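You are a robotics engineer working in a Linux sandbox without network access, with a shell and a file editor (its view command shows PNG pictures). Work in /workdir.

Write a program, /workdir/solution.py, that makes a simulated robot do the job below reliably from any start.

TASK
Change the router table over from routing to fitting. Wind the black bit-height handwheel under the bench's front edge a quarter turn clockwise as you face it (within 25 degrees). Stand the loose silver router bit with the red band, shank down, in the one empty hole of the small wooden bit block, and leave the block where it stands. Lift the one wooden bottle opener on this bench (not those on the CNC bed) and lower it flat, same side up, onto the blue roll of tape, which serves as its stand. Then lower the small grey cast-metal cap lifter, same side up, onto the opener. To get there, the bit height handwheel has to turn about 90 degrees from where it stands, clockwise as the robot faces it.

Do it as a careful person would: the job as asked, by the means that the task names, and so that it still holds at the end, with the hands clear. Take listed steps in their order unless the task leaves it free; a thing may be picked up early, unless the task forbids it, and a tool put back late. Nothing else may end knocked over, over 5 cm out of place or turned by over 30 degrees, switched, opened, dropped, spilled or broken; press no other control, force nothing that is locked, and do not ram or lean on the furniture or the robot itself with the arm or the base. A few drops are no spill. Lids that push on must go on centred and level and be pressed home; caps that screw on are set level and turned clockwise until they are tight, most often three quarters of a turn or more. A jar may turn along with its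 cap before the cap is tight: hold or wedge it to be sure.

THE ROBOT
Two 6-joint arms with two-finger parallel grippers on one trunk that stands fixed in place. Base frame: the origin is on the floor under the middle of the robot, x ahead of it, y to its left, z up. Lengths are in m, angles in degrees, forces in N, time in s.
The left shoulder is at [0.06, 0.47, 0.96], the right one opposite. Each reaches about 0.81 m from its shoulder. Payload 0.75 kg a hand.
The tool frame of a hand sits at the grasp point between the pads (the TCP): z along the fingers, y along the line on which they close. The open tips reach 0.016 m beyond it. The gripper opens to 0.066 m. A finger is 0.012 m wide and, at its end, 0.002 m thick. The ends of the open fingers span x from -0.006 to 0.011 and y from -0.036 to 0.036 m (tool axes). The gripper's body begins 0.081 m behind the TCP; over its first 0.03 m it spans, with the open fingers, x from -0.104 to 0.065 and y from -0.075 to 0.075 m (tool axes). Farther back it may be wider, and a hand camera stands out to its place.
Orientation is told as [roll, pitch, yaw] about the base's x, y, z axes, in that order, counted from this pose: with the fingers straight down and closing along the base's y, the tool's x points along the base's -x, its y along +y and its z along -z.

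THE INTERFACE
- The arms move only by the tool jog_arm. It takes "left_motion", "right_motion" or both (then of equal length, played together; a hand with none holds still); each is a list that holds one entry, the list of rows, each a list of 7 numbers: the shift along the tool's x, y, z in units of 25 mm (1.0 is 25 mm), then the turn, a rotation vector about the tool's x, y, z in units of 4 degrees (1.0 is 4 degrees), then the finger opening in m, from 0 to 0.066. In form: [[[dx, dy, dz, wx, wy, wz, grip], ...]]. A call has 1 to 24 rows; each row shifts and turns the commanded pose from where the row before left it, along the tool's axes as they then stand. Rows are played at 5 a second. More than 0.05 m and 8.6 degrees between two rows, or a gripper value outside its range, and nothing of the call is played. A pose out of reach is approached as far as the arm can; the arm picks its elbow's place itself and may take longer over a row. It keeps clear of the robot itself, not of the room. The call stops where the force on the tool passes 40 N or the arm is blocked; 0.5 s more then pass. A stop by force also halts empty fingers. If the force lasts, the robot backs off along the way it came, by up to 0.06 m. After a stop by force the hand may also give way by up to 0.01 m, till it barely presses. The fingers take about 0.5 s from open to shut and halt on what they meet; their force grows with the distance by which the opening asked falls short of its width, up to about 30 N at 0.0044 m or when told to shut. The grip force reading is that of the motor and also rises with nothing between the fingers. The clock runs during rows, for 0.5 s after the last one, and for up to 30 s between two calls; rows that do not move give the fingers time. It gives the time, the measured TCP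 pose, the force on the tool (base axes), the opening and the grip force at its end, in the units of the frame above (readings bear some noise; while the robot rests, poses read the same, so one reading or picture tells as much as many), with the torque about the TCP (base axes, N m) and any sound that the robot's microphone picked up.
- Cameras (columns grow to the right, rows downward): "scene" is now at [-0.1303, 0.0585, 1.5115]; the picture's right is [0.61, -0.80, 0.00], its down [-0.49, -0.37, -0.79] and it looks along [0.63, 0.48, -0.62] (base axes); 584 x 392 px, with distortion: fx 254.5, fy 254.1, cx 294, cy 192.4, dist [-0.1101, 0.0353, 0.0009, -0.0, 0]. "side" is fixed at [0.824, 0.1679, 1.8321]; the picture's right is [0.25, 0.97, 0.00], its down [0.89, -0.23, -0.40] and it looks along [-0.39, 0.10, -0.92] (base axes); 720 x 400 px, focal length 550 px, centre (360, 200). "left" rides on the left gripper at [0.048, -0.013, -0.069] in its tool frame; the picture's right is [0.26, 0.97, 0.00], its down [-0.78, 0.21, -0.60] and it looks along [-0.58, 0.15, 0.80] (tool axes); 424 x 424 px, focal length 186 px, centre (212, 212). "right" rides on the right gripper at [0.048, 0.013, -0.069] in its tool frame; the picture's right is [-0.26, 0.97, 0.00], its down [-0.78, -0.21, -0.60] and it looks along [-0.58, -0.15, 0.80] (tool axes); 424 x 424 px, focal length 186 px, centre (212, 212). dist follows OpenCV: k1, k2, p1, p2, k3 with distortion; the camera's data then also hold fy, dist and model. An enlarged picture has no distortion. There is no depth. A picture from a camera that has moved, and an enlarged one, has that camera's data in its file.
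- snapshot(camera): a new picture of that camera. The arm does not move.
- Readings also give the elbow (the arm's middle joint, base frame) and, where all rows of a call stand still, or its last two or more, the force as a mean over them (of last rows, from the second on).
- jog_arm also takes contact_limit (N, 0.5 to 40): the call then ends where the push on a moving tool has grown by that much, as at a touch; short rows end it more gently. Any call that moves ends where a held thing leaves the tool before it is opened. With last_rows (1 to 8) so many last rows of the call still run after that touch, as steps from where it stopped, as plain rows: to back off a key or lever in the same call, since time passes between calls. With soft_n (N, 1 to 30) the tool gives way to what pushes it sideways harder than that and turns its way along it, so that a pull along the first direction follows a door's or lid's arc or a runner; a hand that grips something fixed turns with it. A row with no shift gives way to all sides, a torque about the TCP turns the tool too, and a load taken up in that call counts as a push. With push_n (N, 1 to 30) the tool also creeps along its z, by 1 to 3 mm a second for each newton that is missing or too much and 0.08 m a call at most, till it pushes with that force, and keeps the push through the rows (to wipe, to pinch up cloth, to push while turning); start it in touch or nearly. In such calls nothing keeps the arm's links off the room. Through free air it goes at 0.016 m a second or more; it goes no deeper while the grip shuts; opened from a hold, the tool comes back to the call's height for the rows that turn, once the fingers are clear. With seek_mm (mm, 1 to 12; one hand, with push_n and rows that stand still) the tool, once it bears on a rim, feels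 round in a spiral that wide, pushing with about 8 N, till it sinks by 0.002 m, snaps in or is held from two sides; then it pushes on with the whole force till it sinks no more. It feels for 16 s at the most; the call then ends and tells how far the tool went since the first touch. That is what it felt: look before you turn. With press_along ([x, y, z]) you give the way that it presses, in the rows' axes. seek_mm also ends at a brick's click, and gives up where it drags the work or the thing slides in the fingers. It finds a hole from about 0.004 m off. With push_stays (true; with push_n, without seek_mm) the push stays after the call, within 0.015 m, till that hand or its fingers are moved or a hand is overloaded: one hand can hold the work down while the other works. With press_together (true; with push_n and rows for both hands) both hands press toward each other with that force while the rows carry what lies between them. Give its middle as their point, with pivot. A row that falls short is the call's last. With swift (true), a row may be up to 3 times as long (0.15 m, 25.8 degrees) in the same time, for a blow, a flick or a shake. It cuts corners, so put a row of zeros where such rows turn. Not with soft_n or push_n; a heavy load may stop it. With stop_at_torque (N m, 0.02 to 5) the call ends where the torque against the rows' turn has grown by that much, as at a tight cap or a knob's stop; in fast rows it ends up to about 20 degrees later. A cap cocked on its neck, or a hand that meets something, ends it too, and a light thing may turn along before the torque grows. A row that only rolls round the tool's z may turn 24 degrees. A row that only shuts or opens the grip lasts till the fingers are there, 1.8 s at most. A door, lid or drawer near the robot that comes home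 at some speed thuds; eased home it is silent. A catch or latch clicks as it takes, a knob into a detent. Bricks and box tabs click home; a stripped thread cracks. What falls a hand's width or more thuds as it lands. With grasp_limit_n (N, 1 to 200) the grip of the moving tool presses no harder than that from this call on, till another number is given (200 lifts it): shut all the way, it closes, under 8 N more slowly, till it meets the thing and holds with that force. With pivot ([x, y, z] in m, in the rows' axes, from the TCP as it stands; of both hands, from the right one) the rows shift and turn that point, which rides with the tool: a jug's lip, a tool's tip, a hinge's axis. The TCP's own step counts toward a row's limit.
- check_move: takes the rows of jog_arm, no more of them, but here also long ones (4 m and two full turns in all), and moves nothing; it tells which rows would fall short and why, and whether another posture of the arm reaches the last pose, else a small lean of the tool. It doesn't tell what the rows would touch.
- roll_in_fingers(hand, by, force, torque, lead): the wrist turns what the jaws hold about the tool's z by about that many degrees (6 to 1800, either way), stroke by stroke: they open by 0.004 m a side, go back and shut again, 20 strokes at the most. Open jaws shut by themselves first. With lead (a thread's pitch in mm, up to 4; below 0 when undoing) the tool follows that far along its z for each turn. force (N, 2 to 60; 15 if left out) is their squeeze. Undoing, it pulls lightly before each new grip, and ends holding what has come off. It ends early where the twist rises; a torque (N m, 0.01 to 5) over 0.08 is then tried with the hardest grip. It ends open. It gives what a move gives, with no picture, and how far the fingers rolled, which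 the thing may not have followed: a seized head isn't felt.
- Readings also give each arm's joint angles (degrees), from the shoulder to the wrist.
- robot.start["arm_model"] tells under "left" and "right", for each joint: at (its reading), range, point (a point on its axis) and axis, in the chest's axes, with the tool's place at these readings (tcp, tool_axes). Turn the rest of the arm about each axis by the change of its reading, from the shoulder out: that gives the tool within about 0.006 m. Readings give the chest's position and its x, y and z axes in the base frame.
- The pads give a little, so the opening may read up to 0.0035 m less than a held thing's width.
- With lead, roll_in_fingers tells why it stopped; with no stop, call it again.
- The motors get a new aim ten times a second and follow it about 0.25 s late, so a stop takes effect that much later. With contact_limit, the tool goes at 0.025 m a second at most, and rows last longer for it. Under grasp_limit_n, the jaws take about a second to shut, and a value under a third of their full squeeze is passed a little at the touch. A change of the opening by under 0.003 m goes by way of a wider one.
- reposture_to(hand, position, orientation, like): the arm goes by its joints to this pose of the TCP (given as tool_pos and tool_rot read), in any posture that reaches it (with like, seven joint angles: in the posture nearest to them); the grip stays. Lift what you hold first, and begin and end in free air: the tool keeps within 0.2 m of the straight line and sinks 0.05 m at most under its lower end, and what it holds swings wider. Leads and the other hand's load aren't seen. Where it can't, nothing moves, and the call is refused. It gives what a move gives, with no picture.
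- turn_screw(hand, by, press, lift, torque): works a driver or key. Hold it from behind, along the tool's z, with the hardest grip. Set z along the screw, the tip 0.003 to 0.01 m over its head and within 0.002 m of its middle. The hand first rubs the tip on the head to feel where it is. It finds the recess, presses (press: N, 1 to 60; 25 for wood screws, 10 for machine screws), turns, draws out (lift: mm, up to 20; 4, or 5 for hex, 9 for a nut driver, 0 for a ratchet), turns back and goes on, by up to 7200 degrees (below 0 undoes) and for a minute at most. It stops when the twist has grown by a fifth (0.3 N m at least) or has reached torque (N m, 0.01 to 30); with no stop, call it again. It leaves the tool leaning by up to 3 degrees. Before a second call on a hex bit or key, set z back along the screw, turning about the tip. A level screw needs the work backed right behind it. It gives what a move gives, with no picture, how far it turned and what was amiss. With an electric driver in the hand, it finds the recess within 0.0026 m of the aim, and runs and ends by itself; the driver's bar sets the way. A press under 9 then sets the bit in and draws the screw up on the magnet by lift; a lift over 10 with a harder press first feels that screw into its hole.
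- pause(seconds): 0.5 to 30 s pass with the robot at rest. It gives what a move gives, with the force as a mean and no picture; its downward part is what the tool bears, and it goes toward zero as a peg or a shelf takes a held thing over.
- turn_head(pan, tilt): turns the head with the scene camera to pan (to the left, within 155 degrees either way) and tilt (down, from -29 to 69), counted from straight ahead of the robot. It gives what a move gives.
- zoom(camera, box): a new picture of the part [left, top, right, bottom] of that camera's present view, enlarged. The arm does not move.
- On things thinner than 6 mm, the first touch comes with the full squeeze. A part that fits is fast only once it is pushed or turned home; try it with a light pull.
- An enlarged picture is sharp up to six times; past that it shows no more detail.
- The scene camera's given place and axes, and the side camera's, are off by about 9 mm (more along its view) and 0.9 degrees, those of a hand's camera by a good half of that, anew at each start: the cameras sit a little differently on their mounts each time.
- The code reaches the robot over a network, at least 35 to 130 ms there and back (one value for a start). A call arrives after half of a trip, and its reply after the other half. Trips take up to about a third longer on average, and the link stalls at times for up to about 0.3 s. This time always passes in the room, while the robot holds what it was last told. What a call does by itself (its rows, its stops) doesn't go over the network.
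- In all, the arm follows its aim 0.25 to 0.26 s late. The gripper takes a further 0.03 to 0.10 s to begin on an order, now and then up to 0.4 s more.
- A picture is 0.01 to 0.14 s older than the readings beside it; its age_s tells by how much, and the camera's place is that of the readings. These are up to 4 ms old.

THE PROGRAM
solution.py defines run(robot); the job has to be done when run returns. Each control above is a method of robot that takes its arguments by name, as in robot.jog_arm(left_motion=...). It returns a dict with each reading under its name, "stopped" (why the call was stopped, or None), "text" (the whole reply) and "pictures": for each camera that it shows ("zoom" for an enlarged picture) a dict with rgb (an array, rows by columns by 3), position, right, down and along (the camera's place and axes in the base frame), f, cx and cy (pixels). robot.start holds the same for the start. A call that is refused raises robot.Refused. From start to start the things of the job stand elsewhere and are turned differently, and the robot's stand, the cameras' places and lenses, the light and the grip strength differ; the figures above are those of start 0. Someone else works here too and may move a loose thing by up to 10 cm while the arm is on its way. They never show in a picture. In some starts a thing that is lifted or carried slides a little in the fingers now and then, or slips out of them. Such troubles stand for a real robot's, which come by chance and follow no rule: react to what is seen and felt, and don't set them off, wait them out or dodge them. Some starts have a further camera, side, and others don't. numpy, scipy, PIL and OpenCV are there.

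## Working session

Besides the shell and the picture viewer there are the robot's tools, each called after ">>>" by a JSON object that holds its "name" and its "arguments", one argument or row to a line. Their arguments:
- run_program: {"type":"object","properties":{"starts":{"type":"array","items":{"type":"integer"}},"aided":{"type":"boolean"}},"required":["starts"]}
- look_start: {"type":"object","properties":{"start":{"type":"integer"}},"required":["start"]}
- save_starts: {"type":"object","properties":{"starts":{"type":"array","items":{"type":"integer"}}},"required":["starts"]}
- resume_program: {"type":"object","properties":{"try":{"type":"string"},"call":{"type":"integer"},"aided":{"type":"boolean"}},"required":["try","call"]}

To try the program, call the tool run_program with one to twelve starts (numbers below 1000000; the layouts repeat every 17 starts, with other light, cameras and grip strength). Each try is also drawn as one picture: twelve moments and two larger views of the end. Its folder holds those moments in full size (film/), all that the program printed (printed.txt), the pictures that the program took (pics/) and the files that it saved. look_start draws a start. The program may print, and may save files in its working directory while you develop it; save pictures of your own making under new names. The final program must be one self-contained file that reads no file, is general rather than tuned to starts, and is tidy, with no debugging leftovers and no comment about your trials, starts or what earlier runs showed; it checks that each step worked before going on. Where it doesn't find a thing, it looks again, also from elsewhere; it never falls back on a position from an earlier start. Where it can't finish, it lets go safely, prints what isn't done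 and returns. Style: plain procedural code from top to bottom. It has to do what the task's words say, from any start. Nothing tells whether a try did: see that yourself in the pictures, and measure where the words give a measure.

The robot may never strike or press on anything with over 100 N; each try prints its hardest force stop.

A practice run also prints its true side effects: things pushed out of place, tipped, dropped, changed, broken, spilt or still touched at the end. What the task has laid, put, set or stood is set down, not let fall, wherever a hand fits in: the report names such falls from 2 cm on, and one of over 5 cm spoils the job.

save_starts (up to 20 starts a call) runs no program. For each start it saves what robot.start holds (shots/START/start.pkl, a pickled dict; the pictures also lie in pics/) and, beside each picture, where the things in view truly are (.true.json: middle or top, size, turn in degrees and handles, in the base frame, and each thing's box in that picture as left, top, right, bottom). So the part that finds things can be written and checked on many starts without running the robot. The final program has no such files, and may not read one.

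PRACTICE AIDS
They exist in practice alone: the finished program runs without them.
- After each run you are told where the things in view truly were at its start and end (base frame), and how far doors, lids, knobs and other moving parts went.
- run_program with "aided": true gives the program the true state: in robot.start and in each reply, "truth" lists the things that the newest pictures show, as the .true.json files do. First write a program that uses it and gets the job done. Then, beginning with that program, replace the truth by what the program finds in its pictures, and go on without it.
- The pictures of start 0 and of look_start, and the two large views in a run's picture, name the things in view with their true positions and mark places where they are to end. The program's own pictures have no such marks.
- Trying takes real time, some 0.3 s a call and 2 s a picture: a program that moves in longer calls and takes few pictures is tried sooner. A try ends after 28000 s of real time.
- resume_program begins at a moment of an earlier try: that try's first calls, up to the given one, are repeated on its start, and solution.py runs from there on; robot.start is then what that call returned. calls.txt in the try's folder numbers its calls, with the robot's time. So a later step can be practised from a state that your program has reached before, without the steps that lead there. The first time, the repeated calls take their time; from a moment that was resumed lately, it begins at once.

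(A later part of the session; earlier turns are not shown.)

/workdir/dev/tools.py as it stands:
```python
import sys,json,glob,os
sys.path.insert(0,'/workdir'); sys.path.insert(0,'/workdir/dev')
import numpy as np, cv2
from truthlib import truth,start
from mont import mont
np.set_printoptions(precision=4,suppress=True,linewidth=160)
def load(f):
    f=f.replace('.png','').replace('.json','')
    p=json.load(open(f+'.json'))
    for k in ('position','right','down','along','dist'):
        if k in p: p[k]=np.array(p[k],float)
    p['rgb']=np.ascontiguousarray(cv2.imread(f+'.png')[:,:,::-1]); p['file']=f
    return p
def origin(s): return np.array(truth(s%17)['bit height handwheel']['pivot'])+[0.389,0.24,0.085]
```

```bash
cd /workdir && cat src/e_things.py src/f_find.py
```

```text
# ---------------------------------------------------------------- the things

def rectangle(x_low, x_high, y_low, y_high):
    return np.array([(x_low, y_low), (x_high, y_low), (x_high, y_high), (x_low, y_high)])


def circle(x, y, radius, count=24):
    angles = np.linspace(0, 2 * np.pi, count, endpoint=False)
    return np.c_[x + radius * np.cos(angles), y + radius * np.sin(angles)]


def level(outline, height):
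    return np.c_[outline, np.full(len(outline), height)]


# A thing's frame has its origin on the ground under its middle. Outlines run counterclockwise.
SHANK_RADIUS, CHAMFER, BAND_RADIUS, BAND_LOW, BAND_HIGH = 0.0032, 0.0007, 0.0033, 0.034, 0.039
BIT_AXIS = rigid((-0.032, 0, 0.0032)) @ turn(Y, 88)  # from the shank's tip toward the head
BLOCK_HEIGHT, HOLE_DEPTH, HOLE_RADIUS = 0.03, 0.022, 0.004
HOLE = np.array([0.036, 0, BLOCK_HEIGHT])
TAPE_HEIGHT, OPENER_HEIGHT = 0.025, 0.019
OPENER_SIDE = np.array([(-140, 5), (-138, 20), (-132, 31), (-123, 34), (-112, 29), (-100, 23), (-85, 23), (-48, 28),
                        (-35, 37), (0, 53), (40, 67), (78, 73), (110, 68), (128, 57), (137, 35), (140, 10)]) / 1000
OPENER_OUTLINE = np.vstack([OPENER_SIDE * [1, -1], OPENER_SIDE[::-1]])
LIFTER_PLATE = np.array([(0, 335), (-300, 158), (-342, -148), (-245, -330), (245, -330), (342, -148), (300, 158)]) / 1e4
LIFTER_HOOD = rectangle(-0.0202, 0.0202, 0.0008, 0.0185)
# Each thing as upright prisms: outline, foot and top.
SOLIDS = {"tape": [(circle(0, 0, 0.056, 48), 0, TAPE_HEIGHT)],
          "opener": [(OPENER_OUTLINE, 0, OPENER_HEIGHT)],
          "block": [(rectangle(-0.055, 0.055, -0.022, 0.022), 0, BLOCK_HEIGHT),
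                    (rectangle(-0.04, 0.016, -0.006, 0.006), BLOCK_HEIGHT, 0.074)],
          "lifter": [(LIFTER_PLATE, 0, 0.0035), (LIFTER_HOOD, 0.0035, 0.022)],
          "bit": [(rectangle(-0.032, 0.032, -0.005, 0.005), 0, 0.01)]}
# The bench and what stands on it for good, as outline and top: the fence, the sander, the tins and blocks.
FIXTURES = [(rectangle(FRONT_EDGE, 0.5, -1, 1), -0.007), (rectangle(0.07, 0.5, -1, 1), 0.12),
            (rectangle(-0.09, 0.5, -1, -0.43), 0.15), (rectangle(-0.16, 0.5, 0.74, 1), 0.06)]
PLATFORM = level(rectangle(-0.4, 0.18, -0.6, 0.6), BENCH_HEIGHT + 0.003)


def prism_points(outline, foot, top, spacing=0.012):
    ring = edges_along(level([*outline, outline[0]], 0), EITHER, spacing)[:, :2]
    return np.vstack([level(np.vstack([outline, ring]), height)
                      for height in np.linspace(foot, top, 2 + int((top - foot) / 0.03))])


def body_of(name):
    return np.vstack([prism_points(*solid) for solid in SOLIDS[name]])


# ---------------------------------------------------------------- finding the things

BAND = carried(BIT_AXIS, Z * (BAND_LOW + BAND_HIGH) / 2)
# Lightness, red over green and green over blue, as logarithms against the white top: mean and scatter.
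COLOURS = {"tape": ((-1.4, -0.6, -1.05), (1.2, 0.35, 0.4)), "opener": ((-0.1, 0.2, 0.25), (0.55, 0.12, 0.13)),
           "block": ((-0.25, 0.24, 0.32), (0.6, 0.12, 0.13)), "lifter": ((-2.3, 0.09, 0.08), (1.1, 0.2, 0.2))}
# Where that colour shows, and the height at which the thing's outline is first picked out.
PATCHES = {"tape": (np.vstack([circle(0, 0, 0.054), circle(0, 0, 0.044)[::-1]]), TAPE_HEIGHT),
           "opener": (OPENER_OUTLINE * [0.93, 0.8], 0.01), "lifter": (LIFTER_PLATE * 0.85, 0.002),
           "block": (rectangle(-0.05, 0.05, -0.018, 0.018), BLOCK_HEIGHT)}


def colour_features(light, white):
    logs = np.log(light / white + 0.01)
    return np.stack([logs.mean(-1), logs[..., 0] - logs[..., 1], logs[..., 1] - logs[..., 2]], -1).astype(np.float32)


def likeness(name, light, white):
    """How much each pixel looks like the thing, from 0 to 1. Pale wood may be burnt out by the sun."""
    mean, scatter = COLOURS[name]
    alike = np.exp(-0.5 * (((colour_features(light, white) - mean) / scatter) ** 2).sum(-1))
    return np.maximum(alike, 0.4 * (light[..., 0] > 0.95) * (name in ("opener", "block"))).astype(np.float32)


def redness(light, white):
    return np.clip(colour_features(light, white) @ np.float32([0, 2.5, -2.5]) - 0.5, 0, 1)


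def ring_edges(outline, height, kind, spacing):
    return edges_along(level([*outline, outline[0]], height), kind, spacing)


def prism_edges(outline, foot, top, eye, spacing, rounding=0):
    """The edges of an upright prism as they show from the eye."""
    ring = ring_edges(outline, top, EITHER, spacing)
    outward, sight = np.cross(ring[:, 3:6] - ring[:, :3], Z) / 1e-4, eye - ring[:, :3]
    slant = np.arctan2((sight * outward).sum(1), sight[:, 2])[:, None]
    drop = rounding * (1 - abs(np.sin(slant)))
    shift = np.where(slant > 0, foot - top + drop, -drop) * Z - rounding * (1 - np.cos(slant)) * outward
    outer = ring + np.c_[shift, shift, np.zeros(len(ring))]
    return outer if rounding else np.vstack([outer, ring[slant[:, 0] > 0]])


def rod_edges(radius, low, high, eye, spacing):
    """The two sides of a rod along z as they show from the eye."""
    side = radius * np.cross(Z, eye) / norm(eye[:2])
    return np.vstack([edges_along([way * side + low * Z, way * side + high * Z], EITHER, spacing) for way in (1, -1)])


def rim_edges(radius, height, toward, spacing):
    """The third of a circle about z that faces a given way."""
    corners = turn(Z, bearing(toward) + np.linspace(-60, 60, 7)) @ (radius, 0, height, 1)
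    return edges_along(corners[:, :3], EITHER, spacing)


def edges_of(name, eye, spacing):
    """The edges of a thing, in its own frame, as they show from the eye."""
    if name == "bit":
        eye = carried(inv(BIT_AXIS), eye)
        rims = (SHANK_RADIUS, CHAMFER), (BAND_RADIUS, BAND_LOW), (BAND_RADIUS, BAND_HIGH)
        return edges_moved(BIT_AXIS, np.vstack([rod_edges(SHANK_RADIUS, CHAMFER, BAND_LOW, eye, spacing),
                                                rod_edges(BAND_RADIUS, BAND_LOW, BAND_HIGH, eye, spacing),
                                                *[rim_edges(*rim, eye, spacing / 3) for rim in rims]]))
    parts = [prism_edges(*SOLIDS[name][0], eye, spacing, {"opener": 0.005, "lifter": 0.0005}.get(name, 0))]
    if name == "tape":
        parts.append(ring_edges(circle(0, 0, 0.041, 48), TAPE_HEIGHT, EITHER, spacing))
    if name == "opener":
        parts.append(ring_edges(circle(-0.118, 0, 0.007), OPENER_HEIGHT, EITHER, spacing))
    if name == "block":
        parts.append(ring_edges(circle(*HOLE[:2], HOLE_RADIUS), BLOCK_HEIGHT, DARKER, spacing))
    if name == "lifter":
        hood, foot, top = SOLIDS[name][1]
        plate = np.vstack(parts + [ring_edges(circle(x, -0.021, 0.0025, 8), foot, EITHER, spacing) for x in (-0.02, 0.02)])
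        rays = plate[:, :3] + np.linspace(0, top - foot, 6)[:, None, None] * (eye - plate[:, :3]) / eye[2]
        hidden = ((rays[..., :2] > hood[0]) & (rays[..., :2] < hood[2])).all(2).any(0)
        parts = [plate[~hidden], ring_edges(hood, top, EITHER, spacing)]
    return np.vstack(parts)


def streakiness(view, axis):
    """How well the picture along this axis is explained by streaks that run the length of a shiny shank."""
    eye = carried(inv(axis), view["pose"][:3, 3])
    strip = (np.linspace(-0.0042, 0.0042, 22)[:, None] * np.cross(Z, eye) / norm(eye[:2])
             + np.linspace(0.005, BAND_LOW - 0.003, 28)[:, None, None] * Z)
    pixels = project(view, carried(axis, strip))
    shown = sample(view["shown"], pixels).min(1) > 0.99
    if shown.sum() < 9:
        return 0
    logs = np.log(sample(view["light"], pixels[shown]).mean(2) + 0.02)
    slopes = gaussian_filter1d(gaussian_filter1d(logs, 1, axis=1, order=1), 0.7, axis=0)
    return (slopes.mean(0) ** 2).mean() / ((slopes ** 2).mean() + 2e-4)


def refine_bit(view, guess, degrees):
    """The lying bit's pose near the guess, from its red band and the streaks on its shank, and a score up to 1."""
    cell, band = 0.0004, carried(guess, BAND)
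    low = band[:2] - 0.014
    light, covered = from_above(view, low, 2 * band[:2] - low, band[2], cell)
    red = redness(cv2.GaussianBlur(light, (0, 0), 0.7), view["white"]) * covered
    count, _, stats, middles = cv2.connectedComponentsWithStats(np.uint8(red > 0.5))
    largest = 1 + np.argmax(stats[1:, cv2.CC_STAT_AREA]) if count > 1 else 0
    if not 1.5e-5 < stats[largest, cv2.CC_STAT_AREA] * cell ** 2 < 1e-4:
        return 0, guess
    spot = np.r_[low + cell * middles[largest, ::-1], band[2]]
    sight = view["pose"][:3, 3] - spot

    def pose_at(yaw):
        along, across, up = carried(turn(Z, -yaw), sight)
        bulge = np.pi / 4 * SHANK_RADIUS * along / np.hypot(across, up)
        return rigid(spot) @ turn(Z, yaw) @ rigid(bulge * X - BAND)
    yaws = bearing(guess[:2, 0]) + np.arange(-3 * degrees, 3 * degrees, 0.5)
    scores = [streakiness(view, pose_at(yaw) @ BIT_AXIS) for yaw in yaws]
    log("  refine bit", max(scores), stats[largest, cv2.CC_STAT_AREA] * cell ** 2 * 1e6, (pose_at(yaws[np.argmax(scores)]) - guess)[:2, 3] * 1e3, yaws[np.argmax(scores)], max([0] + [s for s, y in zip(scores, yaws) if abs(wrapped(y - yaws[np.argmax(scores)])) > 20]))  #D
    return max(scores), pose_at(yaws[np.argmax(scores)])


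def colour_share(view, name, pose):
    """How well the thing's colour shows where it should, from 0 to 1."""
    if name == "bit":
        points, test = BAND + level(circle(0, 0, 0.0005), 0), redness
    else:
        points, test = ring_edges(*PATCHES[name], EITHER, 0.002)[:, :3], functools.partial(likeness, name)
    pixels = project(view, carried(pose, points[:, None]))
    shown = sample(view["shown"], pixels)
    return min(1, (test(sample(view["light"], pixels), view["white"]) * shown).sum() / (shown.sum() + 0.1) / 0.3)


def match(view, name, guess, spread):
    """A score up to 1 for how well the thing's edges and colour are seen near the guess, and its pose there."""
    eye = carried(inv(guess), view["pose"][:3, 3])
    pixel = norm(eye) / view["f"]
    edges = edges_of(name, eye, 5 * pixel)

    def model(change):
        return [(view, view["pose"], edges_moved(nudged(guess, change), edges))]
    start = search(model, np.zeros(6), spread, int(np.clip(4 * abs(spread[:3]).max() / pixel, 8, 80)))
    change, quality, _ = fit(model, np.zeros(6), spread, start, (4, 3, 2, 2))
    pose = nudged(guess, change)
    log("  match", name, round(quality, 2), round(float(colour_share(view, name, pose)), 2), change[:3] * 1e3, np.degrees(change[3:]))  #D
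    return quality * colour_share(view, name, pose), pose


def refine(view, name, guess, degrees):
    """The score and pose of a thing that lies flat within some millimetres and degrees of the guess."""
    if name == "bit":
        return refine_bit(view, guess, degrees)
    return match(view, name, guess, np.diag([0.003, 0.003, 0, 0, 0, np.radians(degrees)])[:, [0, 1, 5]])


def hole_darkness(view, block):
    """How much darker the place of the empty hole is than the wood round it, from 0 to 1."""
    inside, around = (np.median(sample(view["light"], project(view, carried(block, ring))[:, None]))
                      for ring in HOLE + np.array([level(circle(0, 0, radius), 0) for radius in (0.002, 0.009)]))
    return np.clip(np.log((around + 0.01) / (inside + 0.01)) / 2, 0, 1)


def mosaic(views, low, high, height, cell):
    light, covered = from_above(views[0], low, high, height, cell)
    for view in views[1:]:
        more, also = from_above(view, low, high, height, cell)
        light[also], covered = more[also], covered | also
    return cv2.GaussianBlur(light, (0, 0), 0.7), covered


def red_spots(views, low, high):
    """Poses of the bit that put its band on the small red spots in the views, best first."""
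    cell = 0.001
    light, covered = mosaic(views, low, high, BAND[2], cell)
    red = redness(light, views[0]["white"]) * covered
    scores, poses = cv2.blur(red, (5, 5)) - 3 * cv2.blur(red, (25, 25)), []
    while scores.max() > 0.15 and len(poses) < 3:
        row, column = np.unravel_index(scores.argmax(), scores.shape)
        poses.append(rigid((*(low + cell * np.array([row, column]) - BAND[:2]), 0)))
        log("  candidate bit", scores.max(), poses[-1][:2, 3])  #D
        cv2.circle(scores, (int(column), int(row)), 20, 0, -1)
    return poses


def candidates(views, name, low, high, ground=0):
    """Poses at which the thing's outline and colour are most alike to the views, best first."""
    if name == "bit":
        return red_spots(views, low, high)
    cell, outline, (patch, height) = 0.0025, SOLIDS[name][0][0], PATCHES[name]
    light, covered = mosaic(views, low, high, ground + height, cell)
    features = colour_features(light + 0.03, views[0]["white"]) * np.float32([1, 2.5, 2.5])
    slopes = cv2.Sobel(features, -1, 0, 1) + 1j * cv2.Sobel(features, -1, 1, 0)
    ridges = (slopes ** 2).sum(2) / ((abs(slopes) ** 2).sum(2) + 0.8) * cv2.erode(np.float32(covered), np.ones((7, 7)))
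    ridges = cv2.GaussianBlur(np.dstack([ridges.real, ridges.imag]).astype(np.float32), (0, 0), 0.7)
    alike = likeness(name, light, views[0]["white"]) * covered
    radius = int(norm(outline, axis=1).max() / cell) + 2
    ridges, alike = (cv2.copyMakeBorder(image, *[radius] * 4, cv2.BORDER_CONSTANT) for image in (ridges, alike))
    found = []
    for yaw in np.linspace(0, 360, {"tape": 1, "lifter": 30}.get(name, 72), endpoint=False):
        edges = edges_moved(turn(Z, yaw), ring_edges(outline, 0, EITHER, cell))
        normals = -((edges[:, 3:5] - edges[:, :2]) @ [1e4, 1e4j]) ** 2 / len(edges)
        pattern = np.zeros((2 * radius + 1, 2 * radius + 1, 2), np.float32)
        np.add.at(pattern, tuple(np.rint(edges[:, :2] / cell + radius).astype(int).T), np.c_[normals.real, normals.imag])
        corners = np.rint(carried(turn(Z, yaw), level(patch, 0))[:, 1::-1] / cell + radius).astype(np.int32)
        area = cv2.fillPoly(np.zeros(pattern.shape[:2], np.float32), [corners], 1)
        scores = (cv2.matchTemplate(ridges, pattern, cv2.TM_CCORR)
                  * np.minimum(cv2.matchTemplate(alike, area / area.sum(), cv2.TM_CCORR) / 0.5, 1))
        place = low + cell * np.array(np.unravel_index(scores.argmax(), scores.shape))
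        found.append((scores.max(), rigid((*place, ground)) @ turn(Z, yaw)))
    found.sort(key=lambda each: -each[0])
    poses = []
    for score, pose in found:
        if score > max(0.1, 0.7 * found[0][0]) and all(distance(pose, other) > 0.1 for other in poses):
            poses.append(pose)
            log("  candidate", name, round(float(score), 3), pose[:2, 3], round(bearing(pose[:2, 0])))  #D
    return poses[:7]


SPAN = {"bit": 0.1, "block": 0.15, "lifter": 0.11, "opener": 0.32, "tape": 0.15}
SURE = {"bit": 0.78, "block": 0.55, "lifter": 0.55, "opener": 0.5, "tape": 0.55}


def confirm(job, view, name):
    """Looks closely at where the thing should be and notes its exact pose; tells whether it is there."""
    if name not in job["things"]:
        return False
    guess = job["things"][name]
    close = zoom(view, guess[:3, 3], SPAN[name])
    keep("confirm " + name, close, guess=guess)  #D
    score, pose = refine(close, name, guess, 3)
    if score > SURE[name]:
        job["things"][name] = pose
    return score > SURE[name]


def seek(job, view, views, name):
    """Searches the views for the thing all over the bench; tells whether it was found."""
    results, close, place = [], None, None
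    for guess in candidates(views, name, np.array([FRONT_EDGE - 0.06, -0.5]), (0.06, 0.8)):
        if close is None or norm(guess[:3, 3] - place) > 0.03:
            close, place = zoom(view, guess[:3, 3], SPAN[name]), guess[:3, 3]
            keep("seek " + name, close, guess=guess)  #D
        score, pose = refine(close, name, guess, 60 if name == "bit" else 5)
        results.append((score * hole_darkness(close, pose) if name == "block" else score, pose))
    score, pose = max(results, key=lambda result: result[0], default=(0, None))
    if score > SURE[name]:
        job["things"][name] = pose
    return score > SURE[name]


def outlooks(job):
    """Whole views with enlargements to search in: from the head, and then from the hands high over the bench."""
    for places in ([(-0.25, -0.05), (-0.25, 0.4)], [(-0.15, -0.35), (-0.15, 0.15), (-0.15, 0.6), (-0.3, 0.15)]):
        yield job["scene"], [zoom(job["scene"], (x, y, 0), 0.42) for x, y in places]
    for arm in job["arms"]:
        for aside in (-0.1, 0.3):
            place = np.array([-0.3, shoulder_of(arm)[1] + SIDE[arm["hand"]] * aside, 0.25])
            if reach_over(job, arm, hover_pose(arm, place, 120 * SIDE[arm["hand"]])):
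                view = look_from_hand(arm)
                yield view, [view]


def look_around(job, names):
    """Brings the poses of these things up to date, and searches for those that are not where they were."""
    missing = [name for name in names if not confirm(job, job["scene"], name)]
    if missing and any([park(arm) for arm in job["arms"]]):
        missing = [name for name in missing if not confirm(job, job["scene"], name)]
    for name in missing:
        job["things"].pop(name, None)
    for view, views in outlooks(job) if missing else ():
        for each in views: keep("wide", each)  #D
        missing = [name for name in missing if not seek(job, view, views, name)]
        if not missing:
            break
    log("things", {k: (*v[:3, 3].round(4).tolist(), round(bearing(v[:2, 0]))) for k, v in job["things"].items()}, "missing", missing)  #D
    return not missing
```

```bash
cd /workdir && cat src/g_plan.py
```

```text
# ---------------------------------------------------------------- planning

MAP_CORNER, MAP_CELL, MAP_SHAPE = np.array([-0.9, -1.0]), 0.003, (400, 667)
EASY_LOW = np.array([-120, -100, 35, -160, 12, -165])
EASY_HIGH = np.array([120, 68, 150, 160, 122, 165])
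AMPLE_MARGIN = np.array([10, 6, 16, 20, 18, 12])
HAND_BODY = np.vstack([prism_points(rectangle(*outline), foot, top) for outline, foot, top in (
    ((-0.024, 0.024, -0.075, 0.075), -0.095, -0.064), ((0.044, 0.066, -0.027, 0.027), -0.095, -0.068),
    ((-0.104, -0.05, -0.023, 0.023), -0.125, -0.081), ((-0.03, 0.03, -0.03, 0.03), -0.23, -0.11))])


def hand_points(opening):
    finger = np.vstack([finger_corners(opening, depth) for depth in np.arange(0, 0.075, 0.008)])
    return np.vstack([finger, finger * [1, -1, 1], HAND_BODY])


def obstacles(job, without=()):
    """For each obstacle, its top and a map of the distance to its footprint."""
    solids = [level(*fixture) for fixture in FIXTURES] + [carried(job["base"], PLATFORM)]
    for name, pose in job["things"].items():
        if name not in without:
            solids += [carried(pose, level(outline, top)) for outline, _, top in SOLIDS[name]]
    maps = []
    for corners in solids:
        cells = np.rint((corners[:, :2] - MAP_CORNER) / MAP_CELL).astype(np.int32)
        free = cv2.fillPoly(np.ones(MAP_SHAPE, np.uint8), [cells[:, ::-1].copy()], 0)
        maps.append(cv2.distanceTransform(free, cv2.DIST_L2, 5) * MAP_CELL)
    return np.array([corners[:, 2].max() for corners in solids]), np.array(maps)


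def gaps(ground, points):
    """How far each point is beside and above each obstacle."""
    tops, maps = ground
    cells = np.clip(np.rint((points[:, :2] - MAP_CORNER) / MAP_CELL), 0, np.subtract(MAP_SHAPE, 1)).astype(int)
    return maps[:, cells[:, 0], cells[:, 1]], points[:, 2] - tops[:, None]


def room(ground, poses, points, wanted):
    """The share of the wanted clearance that the points have in the tightest of the poses."""
    shares = []
    for pose in poses:
        beside, above = gaps(ground, carried(pose, points))
        shares.append(((np.hypot(beside, np.maximum(above, 0)).min(0) - 0.001) / wanted).min())
    return min(shares)


def hand_room(ground, poses, opening):
    points = hand_points(opening)
    return room(ground, poses, points, 0.004 + 0.13 * norm(points - FINGERTIP, axis=1))


def comfort(arm, poses):
    """How far the joints stay from their ends and from straight, in the poses and above them; 1 is ample."""
    joints, above = joints_for(arm, np.asarray(poses)), joints_for(arm, raised(np.asarray(poses), 0.1))
    margins = np.minimum(joints - EASY_LOW, EASY_HIGH - joints)
    above = joints + wrapped(above - joints)
    margins[..., 3:] = np.minimum(margins, np.minimum(above - EASY_LOW, EASY_HIGH - above))[..., 3:]
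    return np.minimum((margins / AMPLE_MARGIN).min(-1), 1)


def ample(share, least=0.4):
    return (share - least) / (1 - least)


def best_of(ease, costs, room_for, least=0.4):
    """The merit and index of the best choice. Room is dear to work out, so only promising choices are asked."""
    best, costs = (-np.inf, None), np.broadcast_to(costs, ease.shape)
    for flat in np.argsort(costs - np.where(ease > 0, ease, -np.inf), axis=None):
        index = np.unravel_index(flat, ease.shape)
        if ease[index] <= 0 or ease[index] - costs[index] <= best[0]:
            break
        share = min(ease[index], ample(room_for(*index), least))
        if share > 0 and share - costs[index] > best[0]:
            best = (share - costs[index], index)
    return best


def grasp_at(point, yaw, lean, roll, width, floor):
    """The tool's pose with the point between its pads, and its lowest fingertip at the height floor."""
    pose = rigid(point) @ turn(Z, yaw) @ turn(X, roll) @ turn(Y, lean) @ FINGERS_DOWN @ rigid(-FINGERTIP)
    tips = np.vstack([finger_corners(width, 0) * [1, side, 1] for side in (1, -1)])
    return pose @ rigid(Z * (floor - carried(pose, tips)[:, 2].min()) / pose[2, 2])


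def grasps_of(point, width, floor, yaws, leans, rolls, cost=0):
    """Ways to grip a thing at a point: the tool's pose in the thing's frame, the width there, and a cost."""
    return [dict(pose=grasp_at(point, yaw, lean, roll, width, floor), width=width,
                 tag=(yaw, lean, roll),  #D
                 cost=cost + abs(lean - np.median(leans)) / 300 + abs(roll) / 60)
            for yaw, lean, roll in itertools.product(yaws, leans, rolls)]


BIT_HEAD, OPENER_WAIST = (0.023, 0, 0.005), (-0.096, 0, 0.009)
LEANS = range(-45, 46, 5)
GRASPS = {"bit": grasps_of(BIT_HEAD, 0.0095, 0, (0, 180), LEANS, range(-20, 21, 5)),
          # Only leaning fingers that bear on both its neck and its flared end keep the opener from swinging down.
          "opener": grasps_of(OPENER_WAIST, 0.051, 0.001, [0], range(-36, -21, 2), (-4, 0, 4))
          + grasps_of(OPENER_WAIST, 0.051, 0.001, [180], range(22, 37, 2), (-4, 0, 4), cost=0.1),
          "lifter": grasps_of((0, 0.0095, 0.012), 0.041, 0.005, (90, 270), LEANS, range(-12, 13, 4))
          + grasps_of((0, 0.0095, 0.018), 0.019, 0.01, (0, 180), LEANS, range(-12, 13, 4), cost=0.15)}
STANDING_GRASPS = grasps_of(BIT_HEAD, 0.0095, 0, [0], range(24, 39, 2), [0])


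def opening_for(grasp):
    return min(OPEN, grasp["width"] + 0.016)


def body_room(ground, name, pose, wanted):
    """The share of the wanted distance from the other things that the thing has in this pose."""
    return gaps(ground, carried(pose, body_of(name)))[0][1:].min() / wanted


def best_transfer(job, ground, name, grasps, goals, goal_costs):
    """The merit of the best way to take the thing to one of the goals, and its arm, grasp and goal."""
    holds = np.array([grasp["pose"] for grasp in grasps])
    starts, ends = job["things"][name] @ holds, goals @ holds[:, None]
    ease = np.array([np.minimum(comfort(arm, starts)[:, None], comfort(arm, ends)) for arm in job["arms"]])
    costs = np.array([grasp["cost"] for grasp in grasps])[:, None] + goal_costs
    costs = np.array([costs + 0.08 * (not arm["calibrated"]) for arm in job["arms"]])
    rooms = np.array([hand_room(ground, [start], opening_for(grasp)) for start, grasp in zip(starts, grasps)])
    merit, index = best_of(np.minimum(ease, ample(rooms)[:, None]), costs,
                           lambda _, i, k: hand_room(ground, [ends[i, k]], opening_for(grasps[i])))
    log("transfer", name, merit, index and (job["arms"][index[0]]["hand"], grasps[index[1]]["tag"], goals[index[2]][:3, 3], round(bearing(goals[index[2]][:2, 0])), "ease", round(ease[index], 2), "room", round(rooms[index[1]], 2), round(hand_room(ground, [ends[index[1:]]], opening_for(grasps[index[1]])), 2)))  #D
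    return merit, index and (job["arms"][index[0]], grasps[index[1]], goals[index[2]])


def staging_places(job, ground, name, grasps, goals, goal_costs):
    """Poses on free parts of the top from which the thing could be taken to a goal, and what each costs."""
    onward = []
    for arm, grasp in itertools.product(job["arms"], grasps):
        ends = goals @ grasp["pose"]
        merit, _ = best_of(comfort(arm, ends), goal_costs, lambda k: hand_room(ground, [ends[k]], opening_for(grasp)))
        onward.append((merit - grasp["cost"], arm, grasp))
    onward = sorted(onward, key=lambda way: -way[0])[:4]
    here = job["things"][name]
    places = np.vstack([rigid((x, y, 0)) @ turn(Z, range(0, 360, 15))
                        for x in np.arange(-0.379, -0.18, 0.027) for y in np.arange(-0.38, 0.6, 0.03)])
    ease = np.array([comfort(arm, places @ grasp["pose"]) for _, arm, grasp in onward]).T
    costs = np.full(len(places), np.inf)
    for k in np.flatnonzero(ease.max(1) > 0.2):
        space = body_room(ground, name, places[k], 0.04)
        if space > 0.5 and carried(places[k], body_of(name))[:, 0].min() > FRONT_EDGE + 0.01:
            merit, _ = best_of(np.minimum(ease[k], space), [1 - way[0] for way in onward], lambda i: hand_room(
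                ground, [places[k] @ onward[i][2]["pose"]], opening_for(onward[i][2])))
            costs[k] = 1 - merit + 0.3 * distance(here, places[k]) + abs(places[k][0, 3] + 0.24)
    best = np.argsort(costs)[:min(800, np.isfinite(costs).sum())]
    return places[best], costs[best]


def plan_transfer(job, name, grasps, goals, goal_costs):
    """Arm, grasp and goal for the thing, or for a place where it can be gripped better; and which it is."""
    ground = obstacles(job, [name])
    merit, plan = best_transfer(job, ground, name, grasps, goals, goal_costs)
    if merit < 0.1:
        places, costs = staging_places(job, ground, name, grasps, goals, goal_costs)
        better, detour = best_transfer(job, ground, name, GRASPS[name], places, costs) if len(places) else (merit, None)
        if better > merit + 0.15:
            return detour, False
    return plan, True
```

```bash
cd /workdir && cat src/h_steps.py; cat dev/debug.py dev/lib.py dev/sh.py
```

```text
# ---------------------------------------------------------------- taking and setting down

def reach_over(job, arm, pose):
    """Clears the other arm away and brings this one, calibrated, high over the pose."""
    for other in job["arms"]:
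        if other is not arm:
            park(other)
    if not calibrate(arm):
        return False
    arm["grip"] = OPEN
    arrived = travel(arm, pose)
    if arrived and not arm["in_step"]:
        get_in_step(arm)
    return arrived


def still_holds(arm):
    return arm["width"] > 0.003


def measure_load(arm, view):
    """Notes how the held thing has slid and turned in the fingers; tells whether it is seen there."""
    name, tool = arm["holds"], tool_pose(arm)
    axes, lever = tool[:3, :3], tool[:3, :3] @ (arm["load"][:3, 3] - FINGERTIP)
    ways = np.block([[axes, np.cross(axes.T, lever).T], [np.zeros((3, 3)), axes]])
    score, pose = match(view, name, tool @ arm["load"], ways * [0.003, 0.001, 0.003, 0.03, 0.07, 0.03])
    keep("load " + name, view, guess=tool @ arm["load"], pose=pose, tool=tool, score=score)  #D
    if score > SURE[name]:
        arm["load"] = inv(tool) @ pose
    return score > SURE[name]


def look_at_load(arm):
    view = look_from_hand(arm)
    return measure_load(arm, zoom(view, (tool_pose(arm) @ arm["load"])[:3, 3], SPAN[arm["holds"]]))


def release(arm):
    """Opens the fingers just clear of what they hold and draws them up from it."""
    arm["holds"] = None
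    set_grip(arm, min(OPEN, arm["width"] + 0.016))
    move(arm, raised(tool_pose(arm), 0.026), 0.012, within=0.008)


def pick(job, arm, name, grasp):
    """Grips the thing as planned, if it is still there, and lifts it a little; tells whether it sits firmly."""
    things = job["things"]
    planned = things[name] @ grasp["pose"]
    if not reach_over(job, arm, planned):
        return False
    move(arm, overhead(arm, planned, planned[2, 3] + 0.045), within=0.02)
    if not confirm(job, look_from_hand(arm), name):
        return False
    pose = things[name] @ grasp["pose"]
    arm["grip"] = opening_for(grasp)
    if not move(arm, raised(pose, SOLIDS[name][-1][2] + 0.004), within=0.0025):
        return False
    move(arm, pose, 0.008, within=0.0015, attempts=3)
    set_grip(arm, 0)
    log("gripped", name, arm["width"], arm["reading"][arm["hand"] + "_grasp_force"])  #D
    gripped = tool_pose(arm)
    if abs(arm["width"] - grasp["width"] + 0.002) < 0.005:
        arm.update(holds=name, load=inv(gripped) @ things[name])
        move(arm, raised(gripped, 0.026 if name == "opener" else 0.015), 0.008, within=0.008)
        look_at_load(arm)
        log("lifted", name, arm["width"], np.degrees(np.arccos((tool_pose(arm) @ arm["load"])[2, 2])))  #D
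        if still_holds(arm) and (name != "opener" or (tool_pose(arm) @ arm["load"])[2, 0] > -0.065):
            return True
        if still_holds(arm):
            move(arm, gripped, 0.006, attempts=1)
    release(arm)
    return False


def carry(job, arm, goal):
    """Takes the held thing to just over its goal, as low as the things on the way allow."""
    ground, end = obstacles(job, [arm["holds"]]), goal @ inv(arm["load"])
    points = np.vstack([hand_points(arm["width"]), carried(arm["load"], body_of(arm["holds"]))])
    for step in (0.02, 0.012, 0.006):
        poses = [true_pose(arm, joints, arm["errors"]) for joints in np.linspace(arm["joints"], joints_for(arm, end))]
        heights = []
        for pose in poses:
            beside, above = gaps(ground, carried(pose, points))
            heights.append(pose[2, 3] + 0.018 - min(above[beside < 0.025].min(initial=1), above[0].min()))
        way = np.cumsum([0] + [distance(a, b) for a, b in zip(poses, poses[1:])])
        heights = (np.array(heights) - 0.6 * abs(way - way[:, None])).max(1)
        reach = max(EASY_REACH, *[norm(shoulder_to_wrist(arm, pose)) for pose in (poses[0], end)])
        poses = [at_height(arm, pose, height, reach) for pose, height in zip(poses, heights)]
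        if follow(arm, line(tool_pose(arm), poses[0], 0.005) + poses, step) or not still_holds(arm):
            return still_holds(arm)
    return False


def set_down(job, arm, goal):
    """Lowers the held thing onto its goal and lets go when it rests there."""
    look_at_load(arm)
    end = goal @ inv(arm["load"])
    move(arm, raised(end, 0.007), 0.008, within=0.003)
    if still_holds(arm):
        move(arm, raised(end, -0.003), 0.004, within=0.007, attempts=2)
    job["things"][arm["holds"]] = goal
    release(arm)


def put_back(job, arm):
    """Lays what the hand holds back where it was taken from."""
    if arm["holds"] and still_holds(arm):
        place = job["things"][arm["holds"]]
        carry(job, arm, place)
        set_down(job, arm, place)
    arm["holds"] = None


def fetch(job, name, support, grasps, goals_for):
    """Takes the thing in hand, after laying it down afresh if its goal asks for another grip. Gives arm and goal."""
    for _ in range(7):
        if not look_around(job, [name, support]):
            continue
        plan, final = plan_transfer(job, name, grasps, *goals_for(job))
        if plan is None:
            break
        arm, grasp, goal = plan
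        if pick(job, arm, name, grasp):
            if final:
                return arm, goal
            if carry(job, arm, goal):
                set_down(job, arm, goal)
            put_back(job, arm)
    return None, None


# ---------------------------------------------------------------- the handwheel

WHEEL_HUB = np.array([-0.441, -0.24, -0.085])
CRANK = 0.028


def on_wheel(angle, radius):
    """A point in the handle's plane, at an angle counted clockwise from the top."""
    return WHEEL_HUB + carried(turn(X, angle), radius * Z)


def handle_score(view, angle):
    """How clearly the outline of the wheel's handle shows at this angle, from 0 to 1."""
    handle = rigid(on_wheel(angle, CRANK)) @ turn(Y, -90)
    eye = carried(inv(handle), view["pose"][:3, 3])
    edges = np.vstack([rod_edges(0.0085, -0.016, 0.004, eye, 0.0015),
                       rim_edges(0.006, 0.0077, eye * np.sign(0.0077 - eye[2]), 0.0005)])
    _, offsets, strength = edge_strengths(view, view["pose"], edges_moved(handle, edges), 6)
    nearness = np.exp(-(offsets * norm(eye) / view["f"] / 0.0015) ** 2)
    return (np.minimum(np.nan_to_num(strength) / 0.08, 1) * nearness).max(1).mean()


def wheel_outlooks(job):
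    for arm in job["arms"]:
        park(arm)
    yield job["scene"]
    arm = min(job["arms"], key=lambda arm: norm(shoulder_of(arm) - WHEEL_HUB))
    for aside in (0.08, -0.08):
        if reach_over(job, arm, hover_pose(arm, WHEEL_HUB + aside * Y)):
            yield look_from_hand(arm)


def handle_angle(job):
    """Where the wheel's handle stands, seen from the head or else from a hand; None if neither shows it."""
    angles = np.arange(-90, 270, 2)
    for view in wheel_outlooks(job):
        close = zoom(view, WHEEL_HUB, 0.14)
        keep("wheel", close)  #D
        close["light"] = np.sqrt(close["light"])
        scores = [handle_score(close, angle) for angle in angles]
        log("wheel", angles[np.argmax(scores)], max(scores))  #D
        if max(scores) > 0.8:
            return angles[np.argmax(scores)]
    return None


def winding_path(attitude, start, end):
    """Tool poses that come down beside the handle and lead it round with the fingertips behind it."""
    tip, way = attitude @ rigid(0.004 * Z - FINGERTIP), np.sign(end - start)
    arc = [rigid(on_wheel(angle - 26 * way, np.interp(angle, (0, 90), (CRANK - 0.003, CRANK + 0.002)))) @ tip
           for angle in np.linspace(start, end, 10)]
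    beside = rigid(carried(turn(X, start), 0.012 * way * Y)) @ arc[0]
    return [beside @ rigid(-0.04 * Z), beside, *arc]


def plan_winding(job, start, end):
    ground = obstacles(job)
    angles = np.array(list(itertools.product(range(-30, 31, 10), range(-40, 6, 5), range(0, 360, 30))))
    paths = np.array([winding_path(turn(X, roll) @ turn(Y, lean) @ turn(Z, yaw) @ FINGERS_DOWN, start, end)
                      for roll, lean, yaw in angles])
    ease = np.array([comfort(arm, paths).min(1) for arm in job["arms"]])
    costs = abs(angles[:, 0] + 10) / 200 + abs(angles[:, 1]) / 300 + (angles[:, 2] % 90 > 0) / 10
    merit, index = best_of(ease, costs, lambda _, i: hand_room(ground, paths[i, 1::5], 0.004), least=0.05)
    log("plan wheel", merit, index and (index[0], angles[index[1]]))  #D
    return index and (job["arms"][index[0]], paths[index[1]])


def push_handle(job, arm, path):
    if not reach_over(job, arm, path[0]):
        return
    look_from_hand(arm)
    arm["grip"] = 0.004
    if move(arm, path[0]):
        if move(arm, path[1], 0.012):
            follow(arm, path[2:], 0.006)
        move(arm, tool_pose(arm) @ rigid(-0.04 * Z), 0.012, within=0.02)
    travel(arm, path[0])


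def wind_wheel(job):
    start = angle = handle_angle(job)
    for _ in range(4):
        if angle is None or wrapped(angle - start) > 78:
            break
        plan = plan_winding(job, angle, start + 92)
        if plan is None:
            break
        push_handle(job, *plan)
        angle = handle_angle(job)
    return angle is not None and abs(wrapped(angle - start - 90)) < 20


# ---------------------------------------------------------------- the bit

LET_GO_DEPTH = 0.015


def standing_poses(job):
    """The bit's poses, turned every way, where it is let go in the hole; none costs more than another."""
    return job["things"]["block"] @ rigid(HOLE - LET_GO_DEPTH * Z) @ turn(Z, range(0, 360, 5)) @ inv(BIT_AXIS), 0


def sight_block(arm, guess):
    """Measures the held bit and the block in one picture; gives the block's pose as this hand sees it, or None."""
    view = look_from_hand(arm)
    close = zoom(view, (tool_pose(arm) @ arm["load"] @ BIT_AXIS)[:3, 3], 0.11)
    if not still_holds(arm) or not measure_load(arm, close):
        return None
    bit = carried(tool_pose(arm) @ arm["load"] @ BIT_AXIS, prism_points(circle(0, 0, SHANK_RADIUS), 0, BAND_HIGH))
    score, block = match(screened(close, [bit]), "block", guess, np.diag([0.003, 0.003, 0.001, 0.005, 0.005, 0.03]))
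    return block if score > SURE["block"] else None


def insert(job, arm, goal):
    """Aims the shank at the hole and lowers it lightly, again and again until it sinks in; tells whether it did."""
    block = job["things"]["block"]
    at_mouth = raised(inv(block) @ goal, LET_GO_DEPTH)
    for _ in range(50):
        block = sight_block(arm, block)
        if block is None:
            break
        tip = (inv(block) @ tool_pose(arm) @ arm["load"] @ BIT_AXIS)[:3, 3] - HOLE
        log("TIP", tip * 1e3, np.degrees((inv(block) @ tool_pose(arm) @ arm["load"] @ BIT_AXIS)[:2, 2]), arm["trim"])  #D
        aimed = norm(tip[:2]) < 0.0025
        if aimed and tip[2] < 0.004 - LET_GO_DEPTH:
            return True
        if aimed and tip[2] < -0.0015:
            height = max(tip[2] - 0.008, -LET_GO_DEPTH)
        else:
            height = -0.004 if aimed and 0.001 < tip[2] < 0.007 else 0.004
        pose = block @ raised(at_mouth, height) @ inv(arm["load"])
        move(arm, pose, 0.003, attempts=1)
        if height > 0:
            adjust_trim(arm, pose)
    return False


def bit_is_seated(job):
    """Whether the red band shows where it does when the bit stands at the bottom of the hole."""
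    seated = job["things"]["block"] @ rigid(HOLE - HOLE_DEPTH * Z) @ inv(BIT_AXIS)
    close = zoom(job["scene"], seated[:3, 3], SPAN["bit"])
    keep("seated", close, guess=seated)  #D
    band = carried(seated @ BIT_AXIS, prism_points(circle(0, 0, BAND_RADIUS), BAND_LOW, BAND_HIGH))
    share = redness(sample(close["light"], project(close, band[:, None])), close["white"]).mean()
    log("seated", share)  #D
    return share > 0.1


def seat_bit(job):
    for _ in range(4):
        arm, goal = fetch(job, "bit", "block", STANDING_GRASPS, standing_poses)
        if arm is None:
            break
        if carry(job, arm, goal) and insert(job, arm, goal):
            release(arm)
        put_back(job, arm)
        park(arm)
        if look_around(job, ["block"]) and bit_is_seated(job):
            del job["things"]["bit"]
            return True
    return False


# ---------------------------------------------------------------- the stack

OPENER_BALANCE = np.array([0.022, 0, 0])


def turned_on(thing, own_point, place):
    """The thing's poses, turned every way, with its own point at the place, and a cost that grows with the turn."""
    turns = np.arange(-180, 180, 10)
    return rigid(place) @ turn(Z, bearing(thing[:2, 0]) + turns) @ rigid(-own_point), abs(turns) / 400


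def opener_goals(job):
    things = job["things"]
    goals, costs = turned_on(things["opener"], OPENER_BALANCE, things["tape"][:3, 3] + TAPE_HEIGHT * Z)
    ground = obstacles(job, ["opener", "tape"])
    space = np.array([body_room(ground, "opener", goal, 0.05) for goal in goals])
    return goals, costs + np.interp(space, (0, 0.2, 1), (3, 0.6, 0))


def lifter_goals(job):
    things = job["things"]
    return turned_on(things["lifter"], np.zeros(3), carried(things["opener"], OPENER_BALANCE / 2 + OPENER_HEIGHT * Z))


def stack(job, name, support, goals_for):
    """Lays the thing on its support and looks whether it lies there."""
    for _ in range(4):
        arm, goal = fetch(job, name, support, GRASPS[name], goals_for)
        if arm is None:
            break
        if carry(job, arm, goal):
            keep("s hover " + name, zoom(job["scene"], goal[:3, 3], 0.3), things=dict(job["things"]), pose=tool_pose(arm) @ arm["load"])  #D
            set_down(job, arm, goal)
        put_back(job, arm)
        if look_around(job, [name]) and distance(job["things"][name], goal) < 0.025:
            return True
    return False


def lay_opener(job):
    return stack(job, "opener", "tape", opener_goals)


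def lay_lifter(job):
    return stack(job, "lifter", "opener", lifter_goals)


# ---------------------------------------------------------------- the job

STEPS = [("winding the handwheel a quarter turn", wind_wheel), ("standing the bit in the block", seat_bit),
         ("laying the opener on the tape", lay_opener), ("laying the cap lifter on the opener", lay_lifter)]


def run(robot):
    robot = Spy(robot)  #D
    job = dict(robot=robot, arms=[new_arm(robot, hand) for hand in SIDE], things={})
    left_to_do = list(STEPS)
    for arm in job["arms"]:
        park(arm)
    if find_table(job):
        look_around(job, list(SOLIDS))
        while left_to_do and left_to_do[0][1](job):
            left_to_do.pop(0)
    for arm in job["arms"]:
        park(arm)
    print("Not done: " + "; ".join(words for words, _ in left_to_do) if left_to_do else "The job is done.")


import pickle  #D
np.set_printoptions(precision=4, suppress=True, linewidth=220)  #D
DBG = dict(n=0, robot=None, time=0, calls=0)  #D
def log(*a):  #D
    with open("log.txt", "a") as f: print("%4d %6.1f" % (DBG["calls"], DBG["time"]), *[round(float(x), 4) if isinstance(x, (float, np.floating)) else x for x in a], file=f)  #D
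def record(*a):  #D
    with open("rec.pkl", "ab") as f: pickle.dump(a, f)  #D
def keep(tag, view, **k):  #D
    record("view", tag, {**view, "robot": None, "light": np.rint(255 * view["light"] ** (1 / 2.2)).astype(np.uint8), "shown": view["shown"] > 0.5}, {**k, "call": DBG["calls"], "truth": dict(TRUTH)})  #D
TRUTH = {}  #D
class Spy:  #D
    def __init__(self, robot):  #D
        self.robot, self.start, self.Refused = robot, robot.start, robot.Refused  #D
        TRUTH.update({t["name"]: t for t in robot.start.get("truth") or []})  #D
    def __getattr__(self, name):  #D
        def call(**k):  #D
            DBG["calls"] += 1  #D
            r = getattr(self.robot, name)(**k); DBG["time"] = r.get("time_s", DBG["time"])  #D
            TRUTH.update({t["name"]: t for t in r.get("truth") or []})  #D
            for key in r:  #D
                if "sound" in key or "hear" in key: log("SOUND", key, r[key])  #D
            extra = [l for l in r.get("text", "").splitlines() if not l.startswith(("left", "right", "time_s", "chest", "head", "stops so"))]  #D
            if extra and name not in ("snapshot", "zoom"): log("TEXT", name, extra)  #D
            return r  #D
        return call  #D
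import sys,glob,os,json,pickle,time
sys.path.insert(0,'/workdir'); sys.path.insert(0,'/workdir/dev')
from tools import load,origin,truth,start,mont
for _f in sorted(glob.glob('/workdir/src/*.py')): exec(compile(open(_f).read(),_f,'exec'))
np.set_printoptions(precision=4,suppress=True,linewidth=200)
def bgr(v,g=2.2): return np.ascontiguousarray((255*np.clip(v['light'] if isinstance(v,dict) else v,0,1)**(1/g)).astype(np.uint8)[:,:,::-1])
def draw(view,camera,edges,k=2,g=2.2,col=(0,255,0),im=None):
    if im is None: im=cv2.resize(bgr(view,g),None,fx=k,fy=k,interpolation=cv2.INTER_CUBIC)
    for a in project(view,edges[:,:3],camera):
        if abs(a).max()<2000: cv2.circle(im,tuple(np.rint(((a+.5)*k-.5)*8).astype(int).tolist()),6,col,-1,cv2.LINE_AA,3)
    return im
def recs(run,kind='view'):
    out=[]
    for fn in sorted(glob.glob(f'/workdir/runs/{run}/rec.pkl')):
      with open(fn,'rb') as f:
        while True:
            try: a=pickle.load(f)
            except EOFError: break
            if a[0]!=kind: continue
            if kind=='view': out.append(dict(tag=a[1],raw=a[2],run=fn.split('/')[-2],**a[3]))
            else: out.append(a[1:])
    return out
def V(e):
    v=e['raw']; return {**v,'light':(v['light'].astype(np.float32)/255)**2.2,'shown':v['shown'].astype(np.float32)}
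def log(*a): pass
def record(*a): pass
def keep(*a,**k): pass
NAMES={'wheel':'bit height handwheel','bit':'straight bit','block':'bit block','lifter':'cast cap lifter','opener':'rounded bottle opener','tape':'masking tape'}
def true_of(e,k):
    t=e['truth'][NAMES[k]]; O=origin(int(e['run'].split('start')[1])); return rigid((np.array(t['centre'])-O)*[1,1,0])@turn(Z,t.get('yaw',0))
def ortho(v,T,h,hx,hy,cell,grid=0.01,g=2.2):
    xs,ys=np.meshgrid(np.arange(-hx,hx,cell),np.arange(hy,-hy,-cell)); px=project(v,carried(T,np.dstack([xs,ys,0*xs+h]))); im=bgr(sample(v['light'],px),g); o=im.copy()
    for x in np.arange(-30,31)*grid:
        c=(0,0,255) if abs(x)<1e-9 else (0,200,0)
        cv2.line(o,(int(round((x+hx)/cell)),0),(int(round((x+hx)/cell)),9999),c); cv2.line(o,(0,int(round((hy-x)/cell))),(9999,int(round((hy-x)/cell))),c)
    return cv2.addWeighted(im,.7,o,.3,0)
from lib import *
import fnmatch
# sh.py runs cols width tagpattern...
R=recs(sys.argv[1]); ims=[]
for e in R:
    if any(fnmatch.fnmatch(e['tag'],p) for p in sys.argv[4:]):
        im=bgr(V(e)); cv2.putText(im,e['run'][9:]+' %d '%e['call']+e['tag'],(5,15),0,0.5,(0,0,255),1); ims.append(im)
print(len(ims)); mont(ims[:48],'v/a.png',int(sys.argv[2]),int(sys.argv[3]))
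```

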